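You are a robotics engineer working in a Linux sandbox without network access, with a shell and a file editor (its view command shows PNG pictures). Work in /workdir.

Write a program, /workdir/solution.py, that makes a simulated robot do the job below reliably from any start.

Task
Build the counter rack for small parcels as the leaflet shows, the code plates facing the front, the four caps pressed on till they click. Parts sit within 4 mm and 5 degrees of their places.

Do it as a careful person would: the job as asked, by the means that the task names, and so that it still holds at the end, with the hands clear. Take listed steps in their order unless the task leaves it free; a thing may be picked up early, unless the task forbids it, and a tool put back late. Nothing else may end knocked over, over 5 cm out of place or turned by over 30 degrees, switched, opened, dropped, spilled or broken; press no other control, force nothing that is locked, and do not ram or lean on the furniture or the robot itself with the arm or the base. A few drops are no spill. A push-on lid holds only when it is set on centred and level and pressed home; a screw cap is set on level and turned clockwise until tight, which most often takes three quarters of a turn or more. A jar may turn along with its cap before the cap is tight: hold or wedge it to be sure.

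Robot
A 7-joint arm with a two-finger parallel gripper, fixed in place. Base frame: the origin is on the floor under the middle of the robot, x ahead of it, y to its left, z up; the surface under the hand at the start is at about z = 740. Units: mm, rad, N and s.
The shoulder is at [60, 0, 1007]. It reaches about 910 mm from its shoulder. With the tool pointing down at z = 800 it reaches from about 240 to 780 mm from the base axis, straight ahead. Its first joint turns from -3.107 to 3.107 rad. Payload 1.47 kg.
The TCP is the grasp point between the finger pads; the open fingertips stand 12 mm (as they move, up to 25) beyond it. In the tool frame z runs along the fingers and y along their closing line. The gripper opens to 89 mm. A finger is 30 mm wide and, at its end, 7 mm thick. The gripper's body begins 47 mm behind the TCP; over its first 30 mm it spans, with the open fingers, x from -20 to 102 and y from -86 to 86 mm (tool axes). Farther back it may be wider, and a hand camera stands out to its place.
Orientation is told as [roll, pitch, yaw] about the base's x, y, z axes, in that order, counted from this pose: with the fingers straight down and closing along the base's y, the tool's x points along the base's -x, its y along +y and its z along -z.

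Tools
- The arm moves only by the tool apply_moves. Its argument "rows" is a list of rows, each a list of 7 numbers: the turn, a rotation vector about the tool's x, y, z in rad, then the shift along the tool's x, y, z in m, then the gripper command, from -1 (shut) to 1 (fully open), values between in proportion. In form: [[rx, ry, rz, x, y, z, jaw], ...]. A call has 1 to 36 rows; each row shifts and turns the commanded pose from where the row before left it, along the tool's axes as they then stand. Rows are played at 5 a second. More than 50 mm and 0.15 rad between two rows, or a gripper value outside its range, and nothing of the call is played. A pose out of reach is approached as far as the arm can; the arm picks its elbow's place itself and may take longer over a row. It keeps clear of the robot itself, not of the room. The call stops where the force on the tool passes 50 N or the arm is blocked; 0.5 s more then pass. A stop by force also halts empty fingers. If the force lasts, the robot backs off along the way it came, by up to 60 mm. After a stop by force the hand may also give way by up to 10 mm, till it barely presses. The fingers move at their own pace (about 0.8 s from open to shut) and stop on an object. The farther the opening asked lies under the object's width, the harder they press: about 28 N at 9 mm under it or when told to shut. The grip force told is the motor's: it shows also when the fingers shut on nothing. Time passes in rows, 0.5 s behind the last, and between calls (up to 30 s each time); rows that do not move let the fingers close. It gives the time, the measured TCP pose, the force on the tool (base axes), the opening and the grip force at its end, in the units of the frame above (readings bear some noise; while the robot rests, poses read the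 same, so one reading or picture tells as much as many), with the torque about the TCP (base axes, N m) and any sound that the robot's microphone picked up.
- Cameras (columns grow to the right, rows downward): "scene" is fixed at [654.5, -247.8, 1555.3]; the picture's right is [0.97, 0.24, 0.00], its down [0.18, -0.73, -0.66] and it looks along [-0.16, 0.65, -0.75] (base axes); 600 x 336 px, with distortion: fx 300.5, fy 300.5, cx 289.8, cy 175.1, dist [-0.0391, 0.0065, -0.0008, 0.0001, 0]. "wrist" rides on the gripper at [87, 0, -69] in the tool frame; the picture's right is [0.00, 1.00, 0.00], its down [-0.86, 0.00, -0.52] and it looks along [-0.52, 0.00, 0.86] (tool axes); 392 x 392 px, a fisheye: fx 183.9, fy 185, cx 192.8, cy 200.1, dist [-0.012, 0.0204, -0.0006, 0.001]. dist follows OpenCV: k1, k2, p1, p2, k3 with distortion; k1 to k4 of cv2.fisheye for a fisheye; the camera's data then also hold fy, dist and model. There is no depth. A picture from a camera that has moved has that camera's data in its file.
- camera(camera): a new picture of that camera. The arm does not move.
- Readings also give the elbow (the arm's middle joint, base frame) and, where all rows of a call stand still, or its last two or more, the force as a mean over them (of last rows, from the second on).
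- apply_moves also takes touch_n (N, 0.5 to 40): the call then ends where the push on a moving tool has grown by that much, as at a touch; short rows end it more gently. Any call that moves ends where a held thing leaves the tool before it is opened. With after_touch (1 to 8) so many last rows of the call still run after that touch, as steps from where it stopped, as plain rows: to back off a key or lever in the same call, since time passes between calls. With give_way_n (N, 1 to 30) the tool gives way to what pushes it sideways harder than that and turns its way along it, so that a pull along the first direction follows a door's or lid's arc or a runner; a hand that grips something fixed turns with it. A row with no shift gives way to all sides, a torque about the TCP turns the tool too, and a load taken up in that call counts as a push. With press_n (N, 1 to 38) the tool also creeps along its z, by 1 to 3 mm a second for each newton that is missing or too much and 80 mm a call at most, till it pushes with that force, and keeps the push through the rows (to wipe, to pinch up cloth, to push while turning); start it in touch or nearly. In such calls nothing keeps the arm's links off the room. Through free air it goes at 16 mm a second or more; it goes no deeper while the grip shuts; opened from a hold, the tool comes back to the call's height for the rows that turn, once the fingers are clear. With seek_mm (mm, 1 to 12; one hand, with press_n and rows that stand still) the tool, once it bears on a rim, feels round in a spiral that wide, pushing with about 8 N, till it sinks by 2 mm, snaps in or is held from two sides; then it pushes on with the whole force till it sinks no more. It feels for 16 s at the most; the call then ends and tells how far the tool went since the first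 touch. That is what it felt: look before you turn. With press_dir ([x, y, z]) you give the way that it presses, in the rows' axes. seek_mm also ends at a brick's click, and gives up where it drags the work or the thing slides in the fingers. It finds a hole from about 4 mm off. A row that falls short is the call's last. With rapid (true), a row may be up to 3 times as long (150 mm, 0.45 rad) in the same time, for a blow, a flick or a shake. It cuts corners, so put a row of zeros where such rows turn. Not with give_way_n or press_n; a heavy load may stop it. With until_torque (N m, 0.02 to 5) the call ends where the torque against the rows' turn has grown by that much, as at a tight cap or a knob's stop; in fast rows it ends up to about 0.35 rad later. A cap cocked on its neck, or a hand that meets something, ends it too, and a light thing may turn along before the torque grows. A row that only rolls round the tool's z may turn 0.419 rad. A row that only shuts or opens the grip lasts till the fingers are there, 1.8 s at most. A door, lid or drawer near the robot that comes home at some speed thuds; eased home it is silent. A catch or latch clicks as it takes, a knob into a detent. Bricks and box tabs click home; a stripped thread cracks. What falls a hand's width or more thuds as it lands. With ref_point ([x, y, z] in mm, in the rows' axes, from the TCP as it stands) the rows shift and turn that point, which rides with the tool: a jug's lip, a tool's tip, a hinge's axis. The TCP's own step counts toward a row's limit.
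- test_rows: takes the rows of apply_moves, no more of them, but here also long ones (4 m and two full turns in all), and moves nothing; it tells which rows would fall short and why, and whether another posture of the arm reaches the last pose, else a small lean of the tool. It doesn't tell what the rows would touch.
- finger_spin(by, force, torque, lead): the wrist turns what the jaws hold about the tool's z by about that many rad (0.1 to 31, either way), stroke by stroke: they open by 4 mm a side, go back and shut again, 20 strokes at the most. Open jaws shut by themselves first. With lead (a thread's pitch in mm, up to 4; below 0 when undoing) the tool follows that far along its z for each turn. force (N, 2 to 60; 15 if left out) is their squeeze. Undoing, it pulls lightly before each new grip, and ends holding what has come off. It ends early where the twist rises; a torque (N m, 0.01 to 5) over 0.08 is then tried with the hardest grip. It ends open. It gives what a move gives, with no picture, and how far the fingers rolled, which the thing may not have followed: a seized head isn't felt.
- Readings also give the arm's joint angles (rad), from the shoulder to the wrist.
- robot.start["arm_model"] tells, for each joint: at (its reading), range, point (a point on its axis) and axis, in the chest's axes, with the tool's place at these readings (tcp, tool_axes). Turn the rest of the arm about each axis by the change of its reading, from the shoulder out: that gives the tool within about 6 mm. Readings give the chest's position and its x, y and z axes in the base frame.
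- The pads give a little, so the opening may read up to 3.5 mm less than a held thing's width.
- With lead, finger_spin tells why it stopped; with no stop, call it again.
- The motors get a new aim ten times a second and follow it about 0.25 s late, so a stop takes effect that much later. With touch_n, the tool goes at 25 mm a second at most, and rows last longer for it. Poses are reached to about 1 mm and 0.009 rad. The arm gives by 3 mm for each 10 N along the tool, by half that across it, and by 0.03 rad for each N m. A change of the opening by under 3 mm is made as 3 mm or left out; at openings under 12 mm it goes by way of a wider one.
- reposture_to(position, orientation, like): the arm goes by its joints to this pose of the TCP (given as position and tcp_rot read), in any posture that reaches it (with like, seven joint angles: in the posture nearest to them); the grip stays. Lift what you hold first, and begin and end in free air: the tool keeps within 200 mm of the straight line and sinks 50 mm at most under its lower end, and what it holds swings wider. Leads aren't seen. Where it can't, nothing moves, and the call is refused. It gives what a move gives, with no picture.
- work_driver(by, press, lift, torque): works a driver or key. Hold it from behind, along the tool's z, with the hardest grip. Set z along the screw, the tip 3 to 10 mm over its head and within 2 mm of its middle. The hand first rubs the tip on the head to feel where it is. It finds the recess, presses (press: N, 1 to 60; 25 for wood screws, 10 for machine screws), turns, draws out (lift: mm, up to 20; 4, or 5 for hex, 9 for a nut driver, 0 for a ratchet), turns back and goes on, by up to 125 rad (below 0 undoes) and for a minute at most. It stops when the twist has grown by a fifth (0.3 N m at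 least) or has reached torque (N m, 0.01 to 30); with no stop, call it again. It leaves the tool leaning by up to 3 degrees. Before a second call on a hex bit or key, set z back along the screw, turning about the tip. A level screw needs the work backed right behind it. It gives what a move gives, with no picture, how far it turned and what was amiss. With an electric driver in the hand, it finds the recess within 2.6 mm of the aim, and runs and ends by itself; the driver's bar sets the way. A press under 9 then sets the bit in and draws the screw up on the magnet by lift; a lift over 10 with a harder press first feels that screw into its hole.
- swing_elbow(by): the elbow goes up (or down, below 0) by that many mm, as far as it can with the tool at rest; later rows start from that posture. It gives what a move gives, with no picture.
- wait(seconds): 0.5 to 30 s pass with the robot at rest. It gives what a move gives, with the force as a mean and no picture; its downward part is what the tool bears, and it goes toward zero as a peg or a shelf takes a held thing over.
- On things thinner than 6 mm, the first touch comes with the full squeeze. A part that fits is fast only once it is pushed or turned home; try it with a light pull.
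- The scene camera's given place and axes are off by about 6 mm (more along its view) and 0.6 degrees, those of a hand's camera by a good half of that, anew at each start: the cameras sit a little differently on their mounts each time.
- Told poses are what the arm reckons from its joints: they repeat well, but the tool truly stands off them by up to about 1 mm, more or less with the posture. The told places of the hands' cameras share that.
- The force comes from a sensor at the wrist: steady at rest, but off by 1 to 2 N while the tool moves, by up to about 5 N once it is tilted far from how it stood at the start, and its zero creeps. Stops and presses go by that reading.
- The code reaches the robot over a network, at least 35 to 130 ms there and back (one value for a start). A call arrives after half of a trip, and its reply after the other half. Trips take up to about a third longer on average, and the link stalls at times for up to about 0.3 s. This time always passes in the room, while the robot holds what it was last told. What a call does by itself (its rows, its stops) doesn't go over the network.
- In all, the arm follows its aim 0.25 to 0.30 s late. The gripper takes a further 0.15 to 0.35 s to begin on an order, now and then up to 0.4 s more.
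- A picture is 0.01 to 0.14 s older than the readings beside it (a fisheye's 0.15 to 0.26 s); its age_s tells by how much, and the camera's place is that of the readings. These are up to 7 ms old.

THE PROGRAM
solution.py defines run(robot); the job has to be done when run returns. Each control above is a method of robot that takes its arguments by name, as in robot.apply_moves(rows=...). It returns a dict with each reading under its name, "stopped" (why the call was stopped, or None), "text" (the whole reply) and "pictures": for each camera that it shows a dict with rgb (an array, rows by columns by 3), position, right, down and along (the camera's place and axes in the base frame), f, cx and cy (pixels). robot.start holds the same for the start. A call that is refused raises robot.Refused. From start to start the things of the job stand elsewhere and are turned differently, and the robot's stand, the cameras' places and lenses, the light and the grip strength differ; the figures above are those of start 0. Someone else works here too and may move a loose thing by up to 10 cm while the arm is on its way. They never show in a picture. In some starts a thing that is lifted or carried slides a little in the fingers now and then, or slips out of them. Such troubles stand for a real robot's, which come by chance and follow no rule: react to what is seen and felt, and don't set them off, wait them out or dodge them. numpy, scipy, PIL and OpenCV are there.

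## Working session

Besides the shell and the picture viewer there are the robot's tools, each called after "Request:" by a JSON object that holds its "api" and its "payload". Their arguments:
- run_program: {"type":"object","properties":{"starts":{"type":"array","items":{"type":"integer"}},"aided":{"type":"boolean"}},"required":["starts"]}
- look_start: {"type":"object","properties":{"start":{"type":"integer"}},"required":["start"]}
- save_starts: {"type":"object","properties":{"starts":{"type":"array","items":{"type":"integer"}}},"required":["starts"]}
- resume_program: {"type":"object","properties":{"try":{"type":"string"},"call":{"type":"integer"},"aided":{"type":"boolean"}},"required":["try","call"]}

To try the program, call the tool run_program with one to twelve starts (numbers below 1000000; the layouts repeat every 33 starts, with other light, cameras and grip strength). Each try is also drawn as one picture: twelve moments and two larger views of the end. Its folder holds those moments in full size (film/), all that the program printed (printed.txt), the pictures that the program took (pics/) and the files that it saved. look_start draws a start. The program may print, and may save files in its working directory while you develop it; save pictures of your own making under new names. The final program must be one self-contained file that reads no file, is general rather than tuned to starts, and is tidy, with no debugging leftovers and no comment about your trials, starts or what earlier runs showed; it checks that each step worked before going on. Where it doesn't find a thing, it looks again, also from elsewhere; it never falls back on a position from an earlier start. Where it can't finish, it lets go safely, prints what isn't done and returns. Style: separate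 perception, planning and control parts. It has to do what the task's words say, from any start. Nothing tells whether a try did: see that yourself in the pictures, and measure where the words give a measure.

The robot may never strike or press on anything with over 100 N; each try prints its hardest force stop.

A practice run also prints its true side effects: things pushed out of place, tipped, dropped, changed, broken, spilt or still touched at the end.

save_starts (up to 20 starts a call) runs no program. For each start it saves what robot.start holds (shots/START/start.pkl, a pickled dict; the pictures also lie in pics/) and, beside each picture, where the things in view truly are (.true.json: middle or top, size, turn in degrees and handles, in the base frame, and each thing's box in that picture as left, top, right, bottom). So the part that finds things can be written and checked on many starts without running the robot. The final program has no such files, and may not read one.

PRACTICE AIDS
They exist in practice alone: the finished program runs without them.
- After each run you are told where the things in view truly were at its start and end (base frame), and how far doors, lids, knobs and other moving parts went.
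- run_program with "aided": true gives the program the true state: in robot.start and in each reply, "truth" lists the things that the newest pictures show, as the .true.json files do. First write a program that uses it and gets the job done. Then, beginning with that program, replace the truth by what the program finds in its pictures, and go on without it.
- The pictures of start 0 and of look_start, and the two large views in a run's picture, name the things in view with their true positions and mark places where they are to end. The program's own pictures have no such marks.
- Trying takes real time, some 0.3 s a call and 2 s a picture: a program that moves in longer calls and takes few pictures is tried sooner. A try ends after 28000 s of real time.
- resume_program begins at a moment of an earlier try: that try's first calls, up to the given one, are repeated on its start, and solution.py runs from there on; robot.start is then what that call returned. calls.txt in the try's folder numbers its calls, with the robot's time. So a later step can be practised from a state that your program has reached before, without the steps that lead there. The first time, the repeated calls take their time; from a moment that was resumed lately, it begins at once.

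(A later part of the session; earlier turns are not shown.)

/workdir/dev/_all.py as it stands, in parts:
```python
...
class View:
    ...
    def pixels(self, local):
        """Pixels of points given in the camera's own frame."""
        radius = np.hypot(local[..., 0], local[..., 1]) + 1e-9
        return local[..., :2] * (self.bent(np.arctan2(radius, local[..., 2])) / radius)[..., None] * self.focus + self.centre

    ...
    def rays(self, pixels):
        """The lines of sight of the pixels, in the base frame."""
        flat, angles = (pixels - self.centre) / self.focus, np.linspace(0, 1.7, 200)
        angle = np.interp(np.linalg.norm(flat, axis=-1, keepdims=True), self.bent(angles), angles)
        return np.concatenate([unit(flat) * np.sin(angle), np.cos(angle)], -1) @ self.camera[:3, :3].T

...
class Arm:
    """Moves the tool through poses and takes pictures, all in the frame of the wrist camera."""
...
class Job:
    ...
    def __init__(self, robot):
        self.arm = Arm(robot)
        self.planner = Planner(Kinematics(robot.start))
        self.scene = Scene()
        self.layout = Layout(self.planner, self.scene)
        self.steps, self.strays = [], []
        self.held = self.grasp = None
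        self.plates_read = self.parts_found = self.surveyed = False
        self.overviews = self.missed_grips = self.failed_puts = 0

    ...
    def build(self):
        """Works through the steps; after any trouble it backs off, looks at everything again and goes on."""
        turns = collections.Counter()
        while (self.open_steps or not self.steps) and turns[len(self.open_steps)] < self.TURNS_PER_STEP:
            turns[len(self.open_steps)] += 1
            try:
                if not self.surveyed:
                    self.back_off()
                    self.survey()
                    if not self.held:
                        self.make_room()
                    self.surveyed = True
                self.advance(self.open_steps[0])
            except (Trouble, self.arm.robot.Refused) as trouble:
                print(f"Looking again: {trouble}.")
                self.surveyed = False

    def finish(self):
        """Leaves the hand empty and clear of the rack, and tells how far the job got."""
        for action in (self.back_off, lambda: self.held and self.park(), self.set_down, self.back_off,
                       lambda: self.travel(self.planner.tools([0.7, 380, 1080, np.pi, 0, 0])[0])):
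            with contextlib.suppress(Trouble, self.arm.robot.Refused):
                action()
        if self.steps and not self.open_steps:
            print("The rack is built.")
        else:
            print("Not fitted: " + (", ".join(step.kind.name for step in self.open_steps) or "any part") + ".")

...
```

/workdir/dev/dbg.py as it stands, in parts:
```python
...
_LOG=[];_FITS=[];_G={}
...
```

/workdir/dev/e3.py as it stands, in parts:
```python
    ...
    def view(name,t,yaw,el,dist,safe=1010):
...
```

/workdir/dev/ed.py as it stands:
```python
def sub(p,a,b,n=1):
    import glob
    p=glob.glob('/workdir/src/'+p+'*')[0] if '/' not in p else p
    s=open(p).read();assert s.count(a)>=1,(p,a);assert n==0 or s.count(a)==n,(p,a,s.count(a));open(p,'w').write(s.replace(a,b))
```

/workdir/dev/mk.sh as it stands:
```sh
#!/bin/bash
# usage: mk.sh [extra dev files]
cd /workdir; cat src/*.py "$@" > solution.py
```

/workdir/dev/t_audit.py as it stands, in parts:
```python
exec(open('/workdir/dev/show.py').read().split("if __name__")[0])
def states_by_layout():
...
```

```bash
cd /workdir; cat dev/dbg.py; cat dev/ev.sh dev/lg.sh; sed -n 968p solution.py
```

```text
# ---- development hooks ----
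import pickle as _pickle, traceback as _tb, time as _time
_pr=print
def print(*a):
    _LOG.append('PRINT '+' '.join(map(str,a)))
np.set_printoptions(precision=1,suppress=True,linewidth=200)
_LOG=[];_FITS=[];_G={}
def _p(*a):
    _LOG.append(f"[{len(_G['rec'].log)-1:3d} {_G['job'].arm.reading.get('clock',0):5.0f}] "+' '.join(str(x) for x in a))
class _Rec:
    def __init__(s,robot):
        s._r=robot;s.start=dict(robot.start);s.Refused=robot.Refused
        if 'wrist' not in s.start.get('pictures',{}):s.start['pictures']=robot.camera(camera='wrist')['pictures']
        s.log=[('start',{},s.start)]
    def __getattr__(s,name):
        f=getattr(s._r,name)
        def call(**kw):
            r=f(**kw);s.log.append((name,kw,r));return r
        return call
def _tw(t): return '('+' '.join(f'{v:.1f}' for v in t[:3])+' | '+' '.join(f'{v:.1f}' for v in np.degrees(t[3:]))+')'
_fit=fit
def fit(views,scene,freedoms,*a,**k):
    r=_fit(views,scene,freedoms,*a,**k)
    if _G.get('verbose'):
        _FITS.append(([(v.index,round(v.opening)) for v in views],[(b.kind.name,b.pose,b.held) for b in list(dict.fromkeys([b for f in freedoms for b in f.bodies]+list(scene)))],sum(len(f.bodies) for f in freedoms),views[0].mount.copy()))
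        _p(f'  fit#{len(_FITS)-1}',*[f"{f.bodies[0].kind.name}{'*'*f.bodies[0].held} {s:.2f} {_tw(f.twist)};" for f,s in zip(freedoms,r)])
    return r
_vi=View.__init__
def _vinit(s,picture,opening,mount):
    _vi(s,picture,opening,mount);s.index=len(_G['rec'].log)-1;s.opening=opening
View.__init__=_vinit
_follow=Arm.follow
def _fol(s,tools,**k):
    r=_follow(s,tools,**k)
    if _G.get('verbose') and (r or 'touch_n' in k):
        _p('  follow',k,'stop:',str(r)[11:17]+str(r)[19:40] if r else None,'left',_tw(twist_between(tools[-1],s.tool)) if len(tools) else '','F',s.force,'w',s.opening,s.reading.get('heard',''))
    return r
Arm.follow=_fol
def _wrap(cls,name,after):
    f=getattr(cls,name)
    def g(s,*a,**k):
        r=f(s,*a,**k);after(s,r,*a,**k);return r
    setattr(cls,name,g)
def _aft_survey(s,r):
    _G['verbose']=True
    if s.overviews==1:_p('mount',_tw(s.arm.mount),'offset',s.arm.offset)
    _p('SURVEY',*[f"{b.kind.name[:7]} {b.middle[0]:.0f},{b.middle[1]:.0f},{b.middle[2]:.0f} {np.degrees(yaw_of(b.pose)):.0f}/{np.degrees(lean_of(b.pose)):.0f};" for b in s.scene.bodies if b.carrier is None or 'plate' in b.kind.name])
_wrap(Job,'survey',_aft_survey)
def _pl(p): return 'step' if p in _G['job'].steps else (p.holder.kind.name if p.holder else 'table')+str(np.round(p.target[:3,3]))+' up'+str(np.round(p.target[2,:3],1))
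def _aft_approach(s,r,part,goal):
    g=s.grasp;t=part.pose@g.tool
    _p('GRASP',part.kind.name,'at',g.grip.at[:3,3],'out',g.grip.at[:3,2],'w',g.grip.width,'tilt',round(np.degrees(g.tilt)),'slant',round(np.degrees(np.arccos(-t[2,2]))),'depth',round(g.depth,1),'open',g.opening,'->',_pl(g.place))
_wrap(Job,'approach',_aft_approach)
_wrap(Job,'take',lambda s,r,*a,**k:_p('TOOK',s.held.kind.name,'w',s.arm.opening,'F',s.arm.force,'q',np.array(s.arm.reading['joint angles'])[[2,6]]))
_wrap(Job,'lower',lambda s,r,step,goal:_p('LOWER',step.kind.name,r,'height %.1f'%(s.arm.tool[2,3]-goal[2,3]),'q',np.array(s.arm.reading['joint angles'])[[2,6]],s.arm.heard.strip()))
_STATES={};_HUNTS=[]
def _state(s):
    B=s.scene.bodies;ix=lambda b:None if b is None else B.index(b)
    return dict(bodies=[(b.kind.name,b.pose,ix(b.carrier)) for b in B],leads=[b.leads.copy() for b in B],steps=[(ix(t.part),t.symmetry) for t in s.steps],mount=s.arm.mount.copy(),offsets=s.arm.offsets[-9:],table=np.packbits(s.scene.table),shape=s.scene.table.shape,last={k.name:v.pose for k,v in s.scene.last_seen.items()},strays=[ix(b) for b in s.strays if b in B],surveyed=s.surveyed)
def _aft_adv(s,r,step):
    if step.part:_p('SEATED',step.kind.name,_tw(twist_between(s.base.pose@step.seat,step.part.pose@inverse(step.symmetry))))
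    _STATES[len(_G['rec'].log)-1]=_state(s)
_wrap(Job,'advance',_aft_adv)
_wrap(Job,'back_off',lambda s,r:s.parts_found and not s.held and _STATES.__setitem__(len(_G['rec'].log)-1,_state(s)))
_wrap(Job,'set_aside',lambda s,r,part,*a:_p('SET ASIDE',part.kind.name,part.middle))
_wrap(Job,'slide',lambda s,r,part,shift,tool,top:_p('SLIDE',part.kind.name,shift,'drag' if top else 'push','slant',round(np.degrees(np.arccos(-tool[2,2])))))
_wrap(Job,'press',lambda s,r,*a:_p('PRESSED',s.arm.heard))
_wrap(Arm,'raise_elbow',lambda s,r:_p('ELBOW',np.array(s.reading['joint angles'])[2]))
_wrap(Arm,'take_posture',lambda s,r,t,j:(_p('POSTURE',r,np.array(s.reading['joint angles']),s.reading['stopped']),_G.setdefault('troubles',[]).append('posture')))
def _hb(e): return f"{e[0]:.2f} {e[1].middle.round()} up{e[1].pose[:3,2]}"
def _aft_parts(h,r,around,radius,likely):
    _HUNTS.append(dict(views=[(v.index,round(v.opening)) for v in h.views],kind=h.kind.name,bodies=[(b.kind.name,b.pose,b.held) for b in h.bodies],mount=h.views[0].mount.copy(),table=np.packbits(_G['job'].scene.table),around=around,radius=radius,likely=likely,found=[(m,b.pose) for m,b in r]))
    _p(f'  hunt#{len(_HUNTS)-1}',h.kind.name,'r',round(radius),'; '.join(_hb(e) for e in r[:3]))
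_wrap(Hunt,'parts',_aft_parts)
_wrap(Hunt,'right_way_round',lambda h,r,p,last:(_HUNTS[-1].update(final=r[1].pose,last=last.pose),_p('  EXAMINED',_hb(r))))
_wf=weigh_flips
def weigh_flips(views,scene,part):
    b,l=part.pose,part.leads.copy();_wf(views,scene,part)
    if l[1:].min()<3:_p('  flips',part.kind.name,np.round(l[1:],2).tolist(),'->',np.round(part.leads[1:],2).tolist(),'FLIPPED'*bool(gap(b,part.pose)[1]>1))
_rh=refine_held
def refine_held(view,scene,part,grasp):
    v=_G.get('verbose');_G['verbose']=False;b=grasp.hold
    r=_rh(view,scene,part,grasp);_G['verbose']=v
    _FITS.append(([(view.index,round(view.opening))],[(b.kind.name,b.pose,b.held) for b in list(dict.fromkeys([part]+list(scene)))],1,view.mount.copy()))
    _p(f'  fit#{len(_FITS)-1} held',part.kind.name,'SLID' if abs(r)>3 else 'slid','%.1f'%r,'tell %.2f'%telling_share(view,scene,part,unit(-view.tool[2,:3]*[1,0,1])),_tw(twist_between(b@grasp.pads,part.pose@grasp.pads)))
    if abs(r)>3:_G.setdefault('troubles',[]).append(f'slid {part.kind.name} {r:.0f}')
    return r
_sv=Job.survey
def _surv(s):
    _G['verbose']=False
    try:_sv(s)
    finally:_G['verbose']=True
Job.survey=_surv
_ti=Trouble.__init__
def _tinit(s,*a):
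    _ti(s,*a);_p('TROUBLE',*a);_G.setdefault('troubles',[]).append(str(a[0])[4:44])
Trouble.__init__=_tinit
_ji=Job.__init__
def _jinit(s,robot):
    _G['job']=s;_ji(s,robot)
    if _G.get('resume'):
        S=_G['resume'];K={k.name:k for k in globals().copy().values() if isinstance(k,Kind)}
        B=s.scene.bodies=[Body(K[n],p) for n,p,_ in S['bodies']]
        for b,(_,_,c) in zip(B,S['bodies']):b.carrier=None if c is None else B[c]
        for b,l in zip(B,S.get('leads',[])):b.leads=l
        s.steps=leaflet_steps(s.base);s.scene.last_seen={K[k]:Body(K[k],v if v.ndim==2 else pose(v)) for k,v in S['last'].items()};s.strays=[B[i] for i in S['strays']]
        for t,(i,y) in zip(s.steps,S['steps']):t.part,t.symmetry=(None if i is None else B[i]),y
        s.arm.mount[:]=S['mount'];s.arm.offsets=list(S['offsets']);s.arm.aim=s.arm.tool
        s.scene.table=np.unpackbits(S['table'])[:np.prod(S['shape'])].reshape(S['shape'])
        s.parts_found=s.plates_read=True;s.surveyed=S['surveyed'];_G['verbose']=True
Job.__init__=_jinit
_run=run
def run(robot):
    _G['rec']=rec=_Rec(robot);t=_time.process_time()
    try: _run(rec)
    except Exception as e:
        _LOG.append(_tb.format_exc());_pr('EXC',repr(e)[:200])
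    j=_G['job']
    _pr('seated',sum(bool(s.part) for s in j.steps),'calls',len(rec.log),'cpu',round(_time.process_time()-t),'troubles',[f'{k[:34]}*{v}' for k,v in collections.Counter(_G.get('troubles',[])).items()][:12])
    open('log.txt','w').write('\n'.join(_LOG)+'\n')
    _pickle.dump(rec.log,open('log.pkl','wb'));_pickle.dump(_FITS,open('fits.pkl','wb'));_pickle.dump(_STATES,open('states.pkl','wb'));_pickle.dump(_HUNTS,open('hunts.pkl','wb'))
#!/bin/bash
# events of a run, repeated lines folded
grep -E "TROUBLE|SLIDE|EXAMINED|FORCED|POSTURE|GRASP.*(table|tray|stand)|SEATED|hunt#.* r (220|2000)" /workdir/runs/$1/log.txt | sed -E 's/ +/ /g; s/\[ /[/g; s/\. / /g; s/\.\]/]/g; s/(SEATED [a-z ]+).*/\1/; s/(hunt#[^;]*);.*/\1/; s/POSTURE.*/POSTURE/; s/^\[([0-9]+) [0-9]+\]/\1/' | awk -v a=${2:-0} -v b=${3:-99999} '$1>=a&&$1<=b' | grep -vE "${X:-zzzz}" | cut -c1-${W:-150}
#!/bin/bash
# usage: lg.sh RUN [from call] [to call]
awk -v a=${2:-0} -v b=${3:-99999} '{ if (substr($0,1,1)=="[") {c=substr($0,2,4)+0}; if (c>=a && c<=b) print }' /workdir/runs/$1/log.txt | sed -E "s/follow \{'step': ([0-9.]+), 'touch_n': ([0-9.]+)\} stop:/T\2/; s/the force on the tool[^(]*//; s/-0\.0/0/g; s/ 0\.0/ 0/g; s/\(0\.0/(0/g; s/  +/ /g" | grep -v '^ *\(File\|\^\|~\|Traceback\)' | cut -c1-${W:-150}
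        rays, reach = self.view.rays(self.pixels.reshape(-1, 2)[trace > 0.15]), depth[trace > 0.15, None] - np.geomspace(2, 220, 30)
```

```bash
cd /workdir; cat src/65_layout.py src/70_arm.py
```

```text
# ======================================================================================
# Planning: room on the table
# ======================================================================================


class Layout:
    """Decides whether the base and the loose parts can stay where they are, where else they can go, and how."""

    FARTHEST_POST, NEAREST_POST = 706.0, 280.0
    EASY_COST = 11.0

    def __init__(self, planner, scene):
        self.planner, self.scene, self.random = planner, scene, np.random.default_rng(0)

    def radii(self, points):
        return np.linalg.norm(points[..., :2] - self.planner.kinematics.shoulder[:2], axis=-1)

    def room(self, bodies):
        """A function that tells how far points are from the bodies and from the table's edge."""
        step = int(TopMap.CELL / Relief.CELL)
        free = (Relief(bodies, 0).top[::step, ::step] <= TABLE_Z) & (self.scene.table > 0)
        distance = cv2.distanceTransform(free.astype(np.uint8), cv2.DIST_L2, 5) * TopMap.CELL
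        return functools.partial(map_at, distance)

    def base_place(self, base):
        """The nearest pose for the base with all its posts in easy reach, and the parts that lie in its way."""
        posts = np.array([(i * POST_X, j * POST_Y, 0) for i, j in CORNERS])

        def in_reach(at, margin):
            radii = self.radii(apply(at, posts))
            return radii.max() < self.FARTHEST_POST - margin and radii.min() > self.NEAREST_POST + margin

        if in_reach(base.pose, 0):
            return base.pose, []
        loose, foot = self.scene.loose(), base.shape.skin[base.shape.skin[:, 2] == 0]
        room = self.room(self.scene.without(base, *self.scene.load(base), *loose))
        spare = min(10, room(apply(base.pose, foot)).min())
        options = []
        for shift in itertools.product(range(-140, 141, 7), range(-140, 141, 7), [0]):
            at = shifted(base.pose, shift)
            if in_reach(at, 10) and room(apply(at, foot)).min() >= spare:
                local = [apply(inverse(at), apply(part.pose, part.shape.skin))[:, :2] for part in loose]
                blocking = [part for part, points in zip(loose, local)
                            if (np.abs(points) < base.shape.high[:2] + 8).all(1).any()]
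                options.append((np.linalg.norm(shift) + 60 * len(blocking), at, blocking))
        return min(options, key=lambda option: option[0])[1:] if options else (base.pose, [])

    def turns(self, steps, base, at):
        """For each loose part, its seat and the bodies that will stand about when its turn comes."""
        bodies, turns = self.scene.without(base) + [Body(BASE, at)], {}
        spare = [body for body in bodies if body.carrier is not base]
        for step in steps:
            part = next((body for body in spare if body.kind is step.kind), None)
            if step.part is None and part is not None:
                if part.carrier is None:
                    turns[part] = Place(step.kind, None, at @ step.seat), bodies
                spare.remove(part)
                bodies = [body for body in bodies if body is not part] + [Body(step.kind, at @ step.seat)]
        return turns

    def awkward(self, part, seat, later):
        return self.planner.grasp(part, part.kind.grips, seat, later)[1] is None

    def table_places(self, part, bodies, count=14):
        """Roomy places on the table in easy reach, for each way in which the part can lie."""
        room = self.room([body for body in bodies if body is not part])
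        spots = np.stack(np.meshgrid(*(np.arange(low, low + size, 20) for low, size in zip(MAP_CORNER, MAP_SIZE)), [0]), -1)
        spots = spots.reshape(-1, 3)
        spots = spots[(room(spots) > 25) & (self.radii(spots) > 300) & (self.radii(spots) < 700)]
        remote = np.linalg.norm((spots - part.middle)[:, :2], axis=1) / 20 + np.abs(self.radii(spots) - 480) / 10
        places = []
        for lie in part.kind.lies:
            options, chosen = [], []
            for rotation in turn(np.outer(np.arange(24) * np.pi / 12, Z)) @ lie:
                rest = part.kind.lying(rotation)
                spare = room(spots[:, None] + apply(rest, part.shape.skin[::3])).min(1)
                options += [(cost, shifted(rest @ pose(part.shape.middle), spot))
                            for cost, spot in zip((remote - np.minimum(spare, 60))[spare > 14], spots[spare > 14])]
            for _, at in sorted(options, key=lambda option: option[0]):
                if len(chosen) < count and all(np.dot(gap(at, other), (1 / 70, 1.5)) > 1 for other in chosen):
                    chosen.append(at)
            places += [Place(part.kind, None, at @ pose(-part.shape.middle)) for at in chosen]
        return places

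    def holder_places(self, part):
        """The free slots, pockets and sockets that take the part; a divider can also stand on either end."""
        tray, stand, depth = self.scene.of(TRAY)[0], self.scene.of(STAND)[0], TRAY_TOP - TRAY_DECK
        places = []
        if part.kind is DIVIDER:
            slots = [seat for _, seat in CONTENTS[TRAY]]
            on_end = [seat @ pose((0, 23 * side, 50), turn(X * QUARTER * side)) for side in (-1, 1)
                      for seat in slots + [flat_pose(x, y, TRAY_DECK, QUARTER) for x, y in TRAY_POCKETS]]
            places = [Place(DIVIDER, tray, seat, depth) for seat in slots + on_end]
        elif part.kind is POST:
            places = [Place(POST, stand, seat, STAND_TOP - STAND_DECK) for _, seat in CONTENTS[STAND]]
        elif part.kind in (GREEN_PLATE, PURPLE_PLATE):
            places = [Place(part.kind, tray, flat_pose(x, y, TRAY_DECK, yaw), depth)
                      for x, y in TRAY_POCKETS for yaw in (0, np.pi)]
        relief = Relief([body for body in self.scene.without(part) if body.kind in KIT], 4)
        return [place for place in places if relief.clearance(place.target, part.shape.skin) > 0]

    def landings(self, part):
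        """The poses of a part that has fallen straight down, or nearly so, without turning over."""
        relief, foot = Relief(self.scene.bodies, 0), np.r_[part.middle[:2], apply(part.pose, part.shape.corners)[..., 2].min()]
        steps = [np.array([x, y, 0]) for x in (0, -9, 9) for y in (0, -9, 9)]
        return [shifted(part.pose, step - Z * max(0.0, relief.heights(foot + step))) for step in steps]

    def rests(self, part):
        return self.holder_places(part) + self.table_places(part, self.scene.bodies)

    def next_grasp(self, part, goal, by_rests):
        """The cost and the grasp for a part's next move: to its goal, or to a rest on the way there."""
        kind, bodies = part.kind, self.scene.bodies
        cost, grasp = self.planner.grasp(part, kind.grips, goal, bodies)
        if cost < self.EASY_COST:
            return cost, grasp
        return self.planner.grasp(part, kind.grips + kind.handles, goal, bodies, self.rests(part) if by_rests else ())

    def shifts(self, part, level):
        """Costs, jams and level shifts for a part: the cost falls as the part gets into the open and into easy reach."""
        points, near, on_table = apply(part.pose, part.shape.skin), Relief(self.scene.without(part), 14), self.room([])
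        stuck = level.heights(points) < -2.5
        for way in turn(np.outer(np.arange(24) * np.pi / 12, Z)) @ unit(part.length * [1, 1, 0] + 1e-6):
            jam = 0
            for distance in range(5, 125, 5):
                moved = points + way * distance
                jam = max(jam, (level.heights(moved) < -2.5).mean() - stuck.mean())
                if on_table(moved).min() < min(20, on_table(points).min()):
                    break
                if distance in (20, 40, 60, 90, 120):
                    hemmed = ((map_at(near.top, moved) > TABLE_Z) & (near.heights(moved) < 4)).mean()
                    remote = max(0, self.radii(moved.mean(0)) - 620) / 200
                    yield hemmed + 25 * jam + remote + distance / 500 + self.random.uniform(0, 0.1), jam, way * distance

    @staticmethod
    def settled(part, level):
        """The pose that a part is likely to come to: where it is if it is borne there, or else flat on what is below."""
        points = apply(part.pose, part.shape.skin)
        borne = points[level.heights(points) < 3, :2].astype(np.float32)
        if len(borne) and cv2.pointPolygonTest(cv2.convexHull(borne), tuple(part.middle[:2]), True) > -4:
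            return part.pose
        flat = shifted(part.kind.lying(levelled(part.pose[:3, :3])), part.middle * [1, 1, 0])
        return shifted(flat, -Z * np.median(np.sort(level.heights(apply(flat, part.shape.skin)))[:len(points) // 2]))

    def stroke(self, part, goal):
        """The shift after which a part is the easiest to grip, with the fingertips' pose for it; or None."""
        others, options = self.scene.without(part), []
        level, tight = Relief(others, 0, ceiling=apply(part.pose, part.shape.corners)[..., 2].max()), Relief(others, 2)
        rests = self.rests(part)
        for cost, jam, shift in sorted(self.shifts(part, level), key=lambda option: option[0])[:40]:
            fingertip = len(options) < 16 and self.planner.fingertip(part, shift, tight, jam < 0.01)
            if fingertip:
                slid = Body(part.kind, shifted(part.pose, shift))
                after = Body(part.kind, self.settled(slid, level))
                ease = self.planner.grasp(after, part.kind.grips + part.kind.handles, goal, others, rests)[0]
                falls = after.pose is not slid.pose
                options.append((4 * cost + min(ease, 40 + 20 * falls) / 4 + falls, shift, *fingertip))
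        return min(options, key=lambda option: option[0])[1:] if options else None

    def free_place(self, part, seat, later):
        """A place on the table that the part can be taken to now, and to its seat from later; None: there is none."""
        others = [body for body in later if body is not part]
        for place in self.table_places(part, others + self.scene.bodies, 20):
            if (lean_of(place.seat) < 0.1 and not self.awkward(Body(part.kind, place.seat), seat, others)
                    and self.planner.grasp(part, part.kind.grips + part.kind.handles, place, self.scene.bodies)[1]):
                return place
        return None

# ======================================================================================
# Control: the arm and the hand
# ======================================================================================

OUT_OF_REACH = "out of reach"


class Arm:
    """Moves the tool through poses and takes pictures, all in the frame of the wrist camera."""

    def __init__(self, robot):
        self.robot = robot
        self.reading = robot.start
        self.mount = np.zeros(6)
        self.offsets = []
        self.heard = ""
        self.jaw = self.opening
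        self.view_of(robot.start["pictures"]["wrist"])
        self.aim = self.tool

    @property
    def offset(self):
        """From the arm's own reckoning to the one that goes with its pictures."""
        return np.median(self.offsets[-9:], axis=0)

    @property
    def tool(self):
        rotation = Rotation.from_euler("xyz", self.reading["tcp_rot"]).as_matrix() @ FINGERS_DOWN
        return pose(self.reading["position"] + self.offset, rotation)

    @property
    def opening(self):
        return self.reading["grip_width"]

    @property
    def elbow_aside(self):
        return abs(self.reading["joint angles"][2]) > 1.0

    @property
    def turned_over(self):
        """Whether the shoulder or the wrist is in its mirror posture, which is near their ends and reckons worse."""
        return abs(self.reading["joint angles"][2]) > 1.4 or abs(self.reading["joint angles"][4]) > 2.3

    @property
    def force(self):
        return np.array(self.reading.get("mean force", self.reading["force"]))

    def view_of(self, picture):
        view = View(picture, self.opening, self.mount)
        self.offsets.append(view.tool[:3, 3] - self.reading["position"])
        return view

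    def look(self):
        before = self.offset
        view = self.view_of(self.robot.camera(camera="wrist")["pictures"]["wrist"])
        self.aim = shifted(self.aim, self.offset - before)
        return view

    def note(self, reply):
        self.reading = reply
        self.heard += " " + str(reply.get("heard", ""))
        return reply["stopped"]

    def raise_elbow(self):
        self.note(self.robot.swing_elbow(by=200))
        self.aim = self.tool

    def take_posture(self, tool, joints):
        """Goes by the joints to a tool pose, in the posture that is nearest to these angles; returns whether it could."""
        angles = Rotation.from_matrix(tool[:3, :3] @ FINGERS_DOWN).as_euler("xyz")
        try:
            self.note(self.robot.reposture_to(position=(tool[:3, 3] - self.offset).tolist(), orientation=angles.tolist(),
                                              like=joints.tolist()))
        except self.robot.Refused:
            return False
        self.aim = self.tool
        return True

    def follow(self, tools, step=45.0, rest=1, **options):
        """Goes through the poses, at most `step` mm a row; returns why it stopped, or None."""
        path = [self.aim]
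        for tool in tools:
            start = path[-1]
            distance, angle = gap(start, tool)
            count = int(np.ceil(max(distance / step, angle / 0.14, 1e-6)))
            path += [between(start, tool, (k + 1) / count) for k in range(count)]
        path += [path[-1]] * rest
        for first in range(0, len(path) - 1, 36):
            leg = path[first:first + 37]
            twists = [twist_between(a, b) for a, b in zip(leg, leg[1:])]
            jaw = float(np.clip(2 * self.jaw / MAX_OPENING - 1, -1, 1))
            rows = [[*twist[3:].tolist(), *(twist[:3] / 1000).tolist(), jaw] for twist in twists]
            stopped = self.note(self.robot.apply_moves(rows=rows, **options))
            if stopped or OUT_OF_REACH in self.reading["text"]:
                self.aim = self.tool
                return stopped or OUT_OF_REACH
            self.aim = between(leg[-1], self.tool, 0.4 if np.linalg.norm(self.force) < 2 else 0)
        return None

    def set_jaw(self, opening):
        self.jaw = opening
        self.follow([], rest=5)
```

```bash
cd /workdir; grep -n "rays, reach" -B8 -A6 src/42_hunt.py; grep -n "class Place" -A25 src/55_steps.py | head -50; python - <<'E'
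import sys
sys.path.insert(0,'/workdir/dev')
from ed import sub
sub('80','''        self.arm = Arm(robot)
''','''        self.arm = Arm(robot)
        self.mishaps = (Trouble, robot.Refused, ArithmeticError, LookupError, ValueError, cv2.error)
''')
sub('80','except (Trouble, self.arm.robot.Refused) as trouble:','except self.mishaps as trouble:')
sub('80','with contextlib.suppress(Trouble, self.arm.robot.Refused):','with contextlib.suppress(*self.mishaps):')
s=open('/workdir/dev/dbg.py').read()
s=s.replace("""    _LOG.append('PRINT '+' '.join(map(str,a)))
""","""    _LOG.append('PRINT '+' '.join(map(str,a)))
    e=__import__('sys').exc_info()[1]
    if e is not None and not isinstance(e,Trouble):_LOG.append(_tb.format_exc());_G.setdefault('troubles',[]).insert(0,'EXC '+repr(e)[:60])
""")
open('/workdir/dev/dbg.py','w').write(s)
E
```

```text
56-        return trace * (np.linalg.norm(points - self.eye, axis=-1) < depth + 5)
57-
58-    def weight(self, points):
59-        return self.view.shows(self.view.project(points)) / ((points - self.eye) ** 2).sum(-1)
60-
61-    def spots(self, random, around, radius):
62-        """Points near a place, along the lines of sight of the stronger traces."""
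63-        trace, depth = self.view.sample(self.pixels, self.layers).reshape(-1, 2).T
64:        rays, reach = self.view.rays(self.pixels.reshape(-1, 2)[trace > 0.15]), depth[trace > 0.15, None] - np.geomspace(2, 220, 30)
65-        spots = (self.eye + rays[:, None] * reach[..., None]).reshape(-1, 3)
66-        return random.permutation(spots[np.linalg.norm((spots - around)[:, :2], axis=1) < radius])[:10000]
67-
68-
69-class Hunt:
70-    """Finds how a part lies: first by the traces that it covers in several views, then by its edges."""
6:class Place:
7-    """Where a part can sit: a seat in a holder's frame, or on the bare table if there is no holder.
8-
9-    `entry` is how far above its seat the part first meets what guides it; `supports` are places whose parts carry it.
10-    """
11-
12-    def __init__(self, kind, holder, seat, entry=0.0, supports=()):
13-        self.kind, self.holder, self.seat, self.entry, self.supports = kind, holder, seat, entry, supports
14-        self.part, self.symmetry = None, np.eye(4)
15-
16-    @property
17-    def target(self):
18-        """The seat in the base frame, carried along with its supports as they truly stand."""
19-        seat = self.holder.pose @ self.seat if self.holder else self.seat
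20-        if not self.supports:
21-            return seat
22-        ought, stand = [], []
23-        for support in self.supports:
24-            low, high = support.kind.shape.low, support.kind.shape.high
25-            anchors = [(x, y, high[2]) for x in (low[0], high[0]) for y in (low[1], high[1])]
26-            ought += list(apply(self.holder.pose @ support.seat, anchors))
27-            stand += list(apply(support.part.pose @ inverse(support.symmetry), anchors))
28-        ought, stand = np.array(ought), np.array(stand)
29-        a, b = ((points - points.mean(0)) @ [1, 1j, 0] for points in (ought, stand))
30-        return flat_pose(*stand.mean(0), np.angle(np.vdot(a, b))) @ shifted(seat, -ought.mean(0))
31-
```

```bash
cd /workdir; python - <<'E'
import sys
sys.path.insert(0,'/workdir/dev')
from ed import sub
sub('42','''        rays, reach = self.view.rays(self.pixels.reshape(-1, 2)[trace > 0.15]), depth[trace > 0.15, None] - np.geomspace(2, 220, 30)
''','''        rays = self.view.rays(self.pixels.reshape(-1, 2)[trace > 0.15])
        reach = depth[trace > 0.15, None] - np.geomspace(2, 220, 30)
''')
E
sed -n 28,40p src/55_steps.py; dev/mk.sh; python dev/lint.py; dev/mk.sh dev/dbg.py
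```

```text
        ought, stand = np.array(ought), np.array(stand)
        a, b = ((points - points.mean(0)) @ [1, 1j, 0] for points in (ought, stand))
        return flat_pose(*stand.mean(0), np.angle(np.vdot(a, b))) @ shifted(seat, -ought.mean(0))


    def nearest_symmetry(self, part):
        return min(self.kind.symmetries, key=lambda symmetry: gap(self.target @ symmetry, part.pose)[1])

    def holds(self, part):
        """Whether the part sits here."""
        distance, angle = gap(self.target @ self.nearest_symmetry(part), part.pose)
        return distance < 4.5 and angle < 0.07

UNUSED G run
attrs never read set()
unknown attrs {'uniform', 'start', 'Refused', 'reposture_to', 'permutation', 'apply_moves', 'swing_elbow', 'default_rng', 'choice'}
unused local candidates score
unused local candidates score
long []
```

```bash
cd /workdir; python - <<'E'
s=open('/workdir/src/55_steps.py').read()
s=s.replace("-ought.mean(0))\n\n\n    def","-ought.mean(0))\n\n    def")
open('/workdir/src/55_steps.py','w').write(s)
E
dev/mk.sh dev/dbg.py; python -c "import ast;ast.parse(open('/workdir/solution.py').read())"
```

```text
(no output)
```

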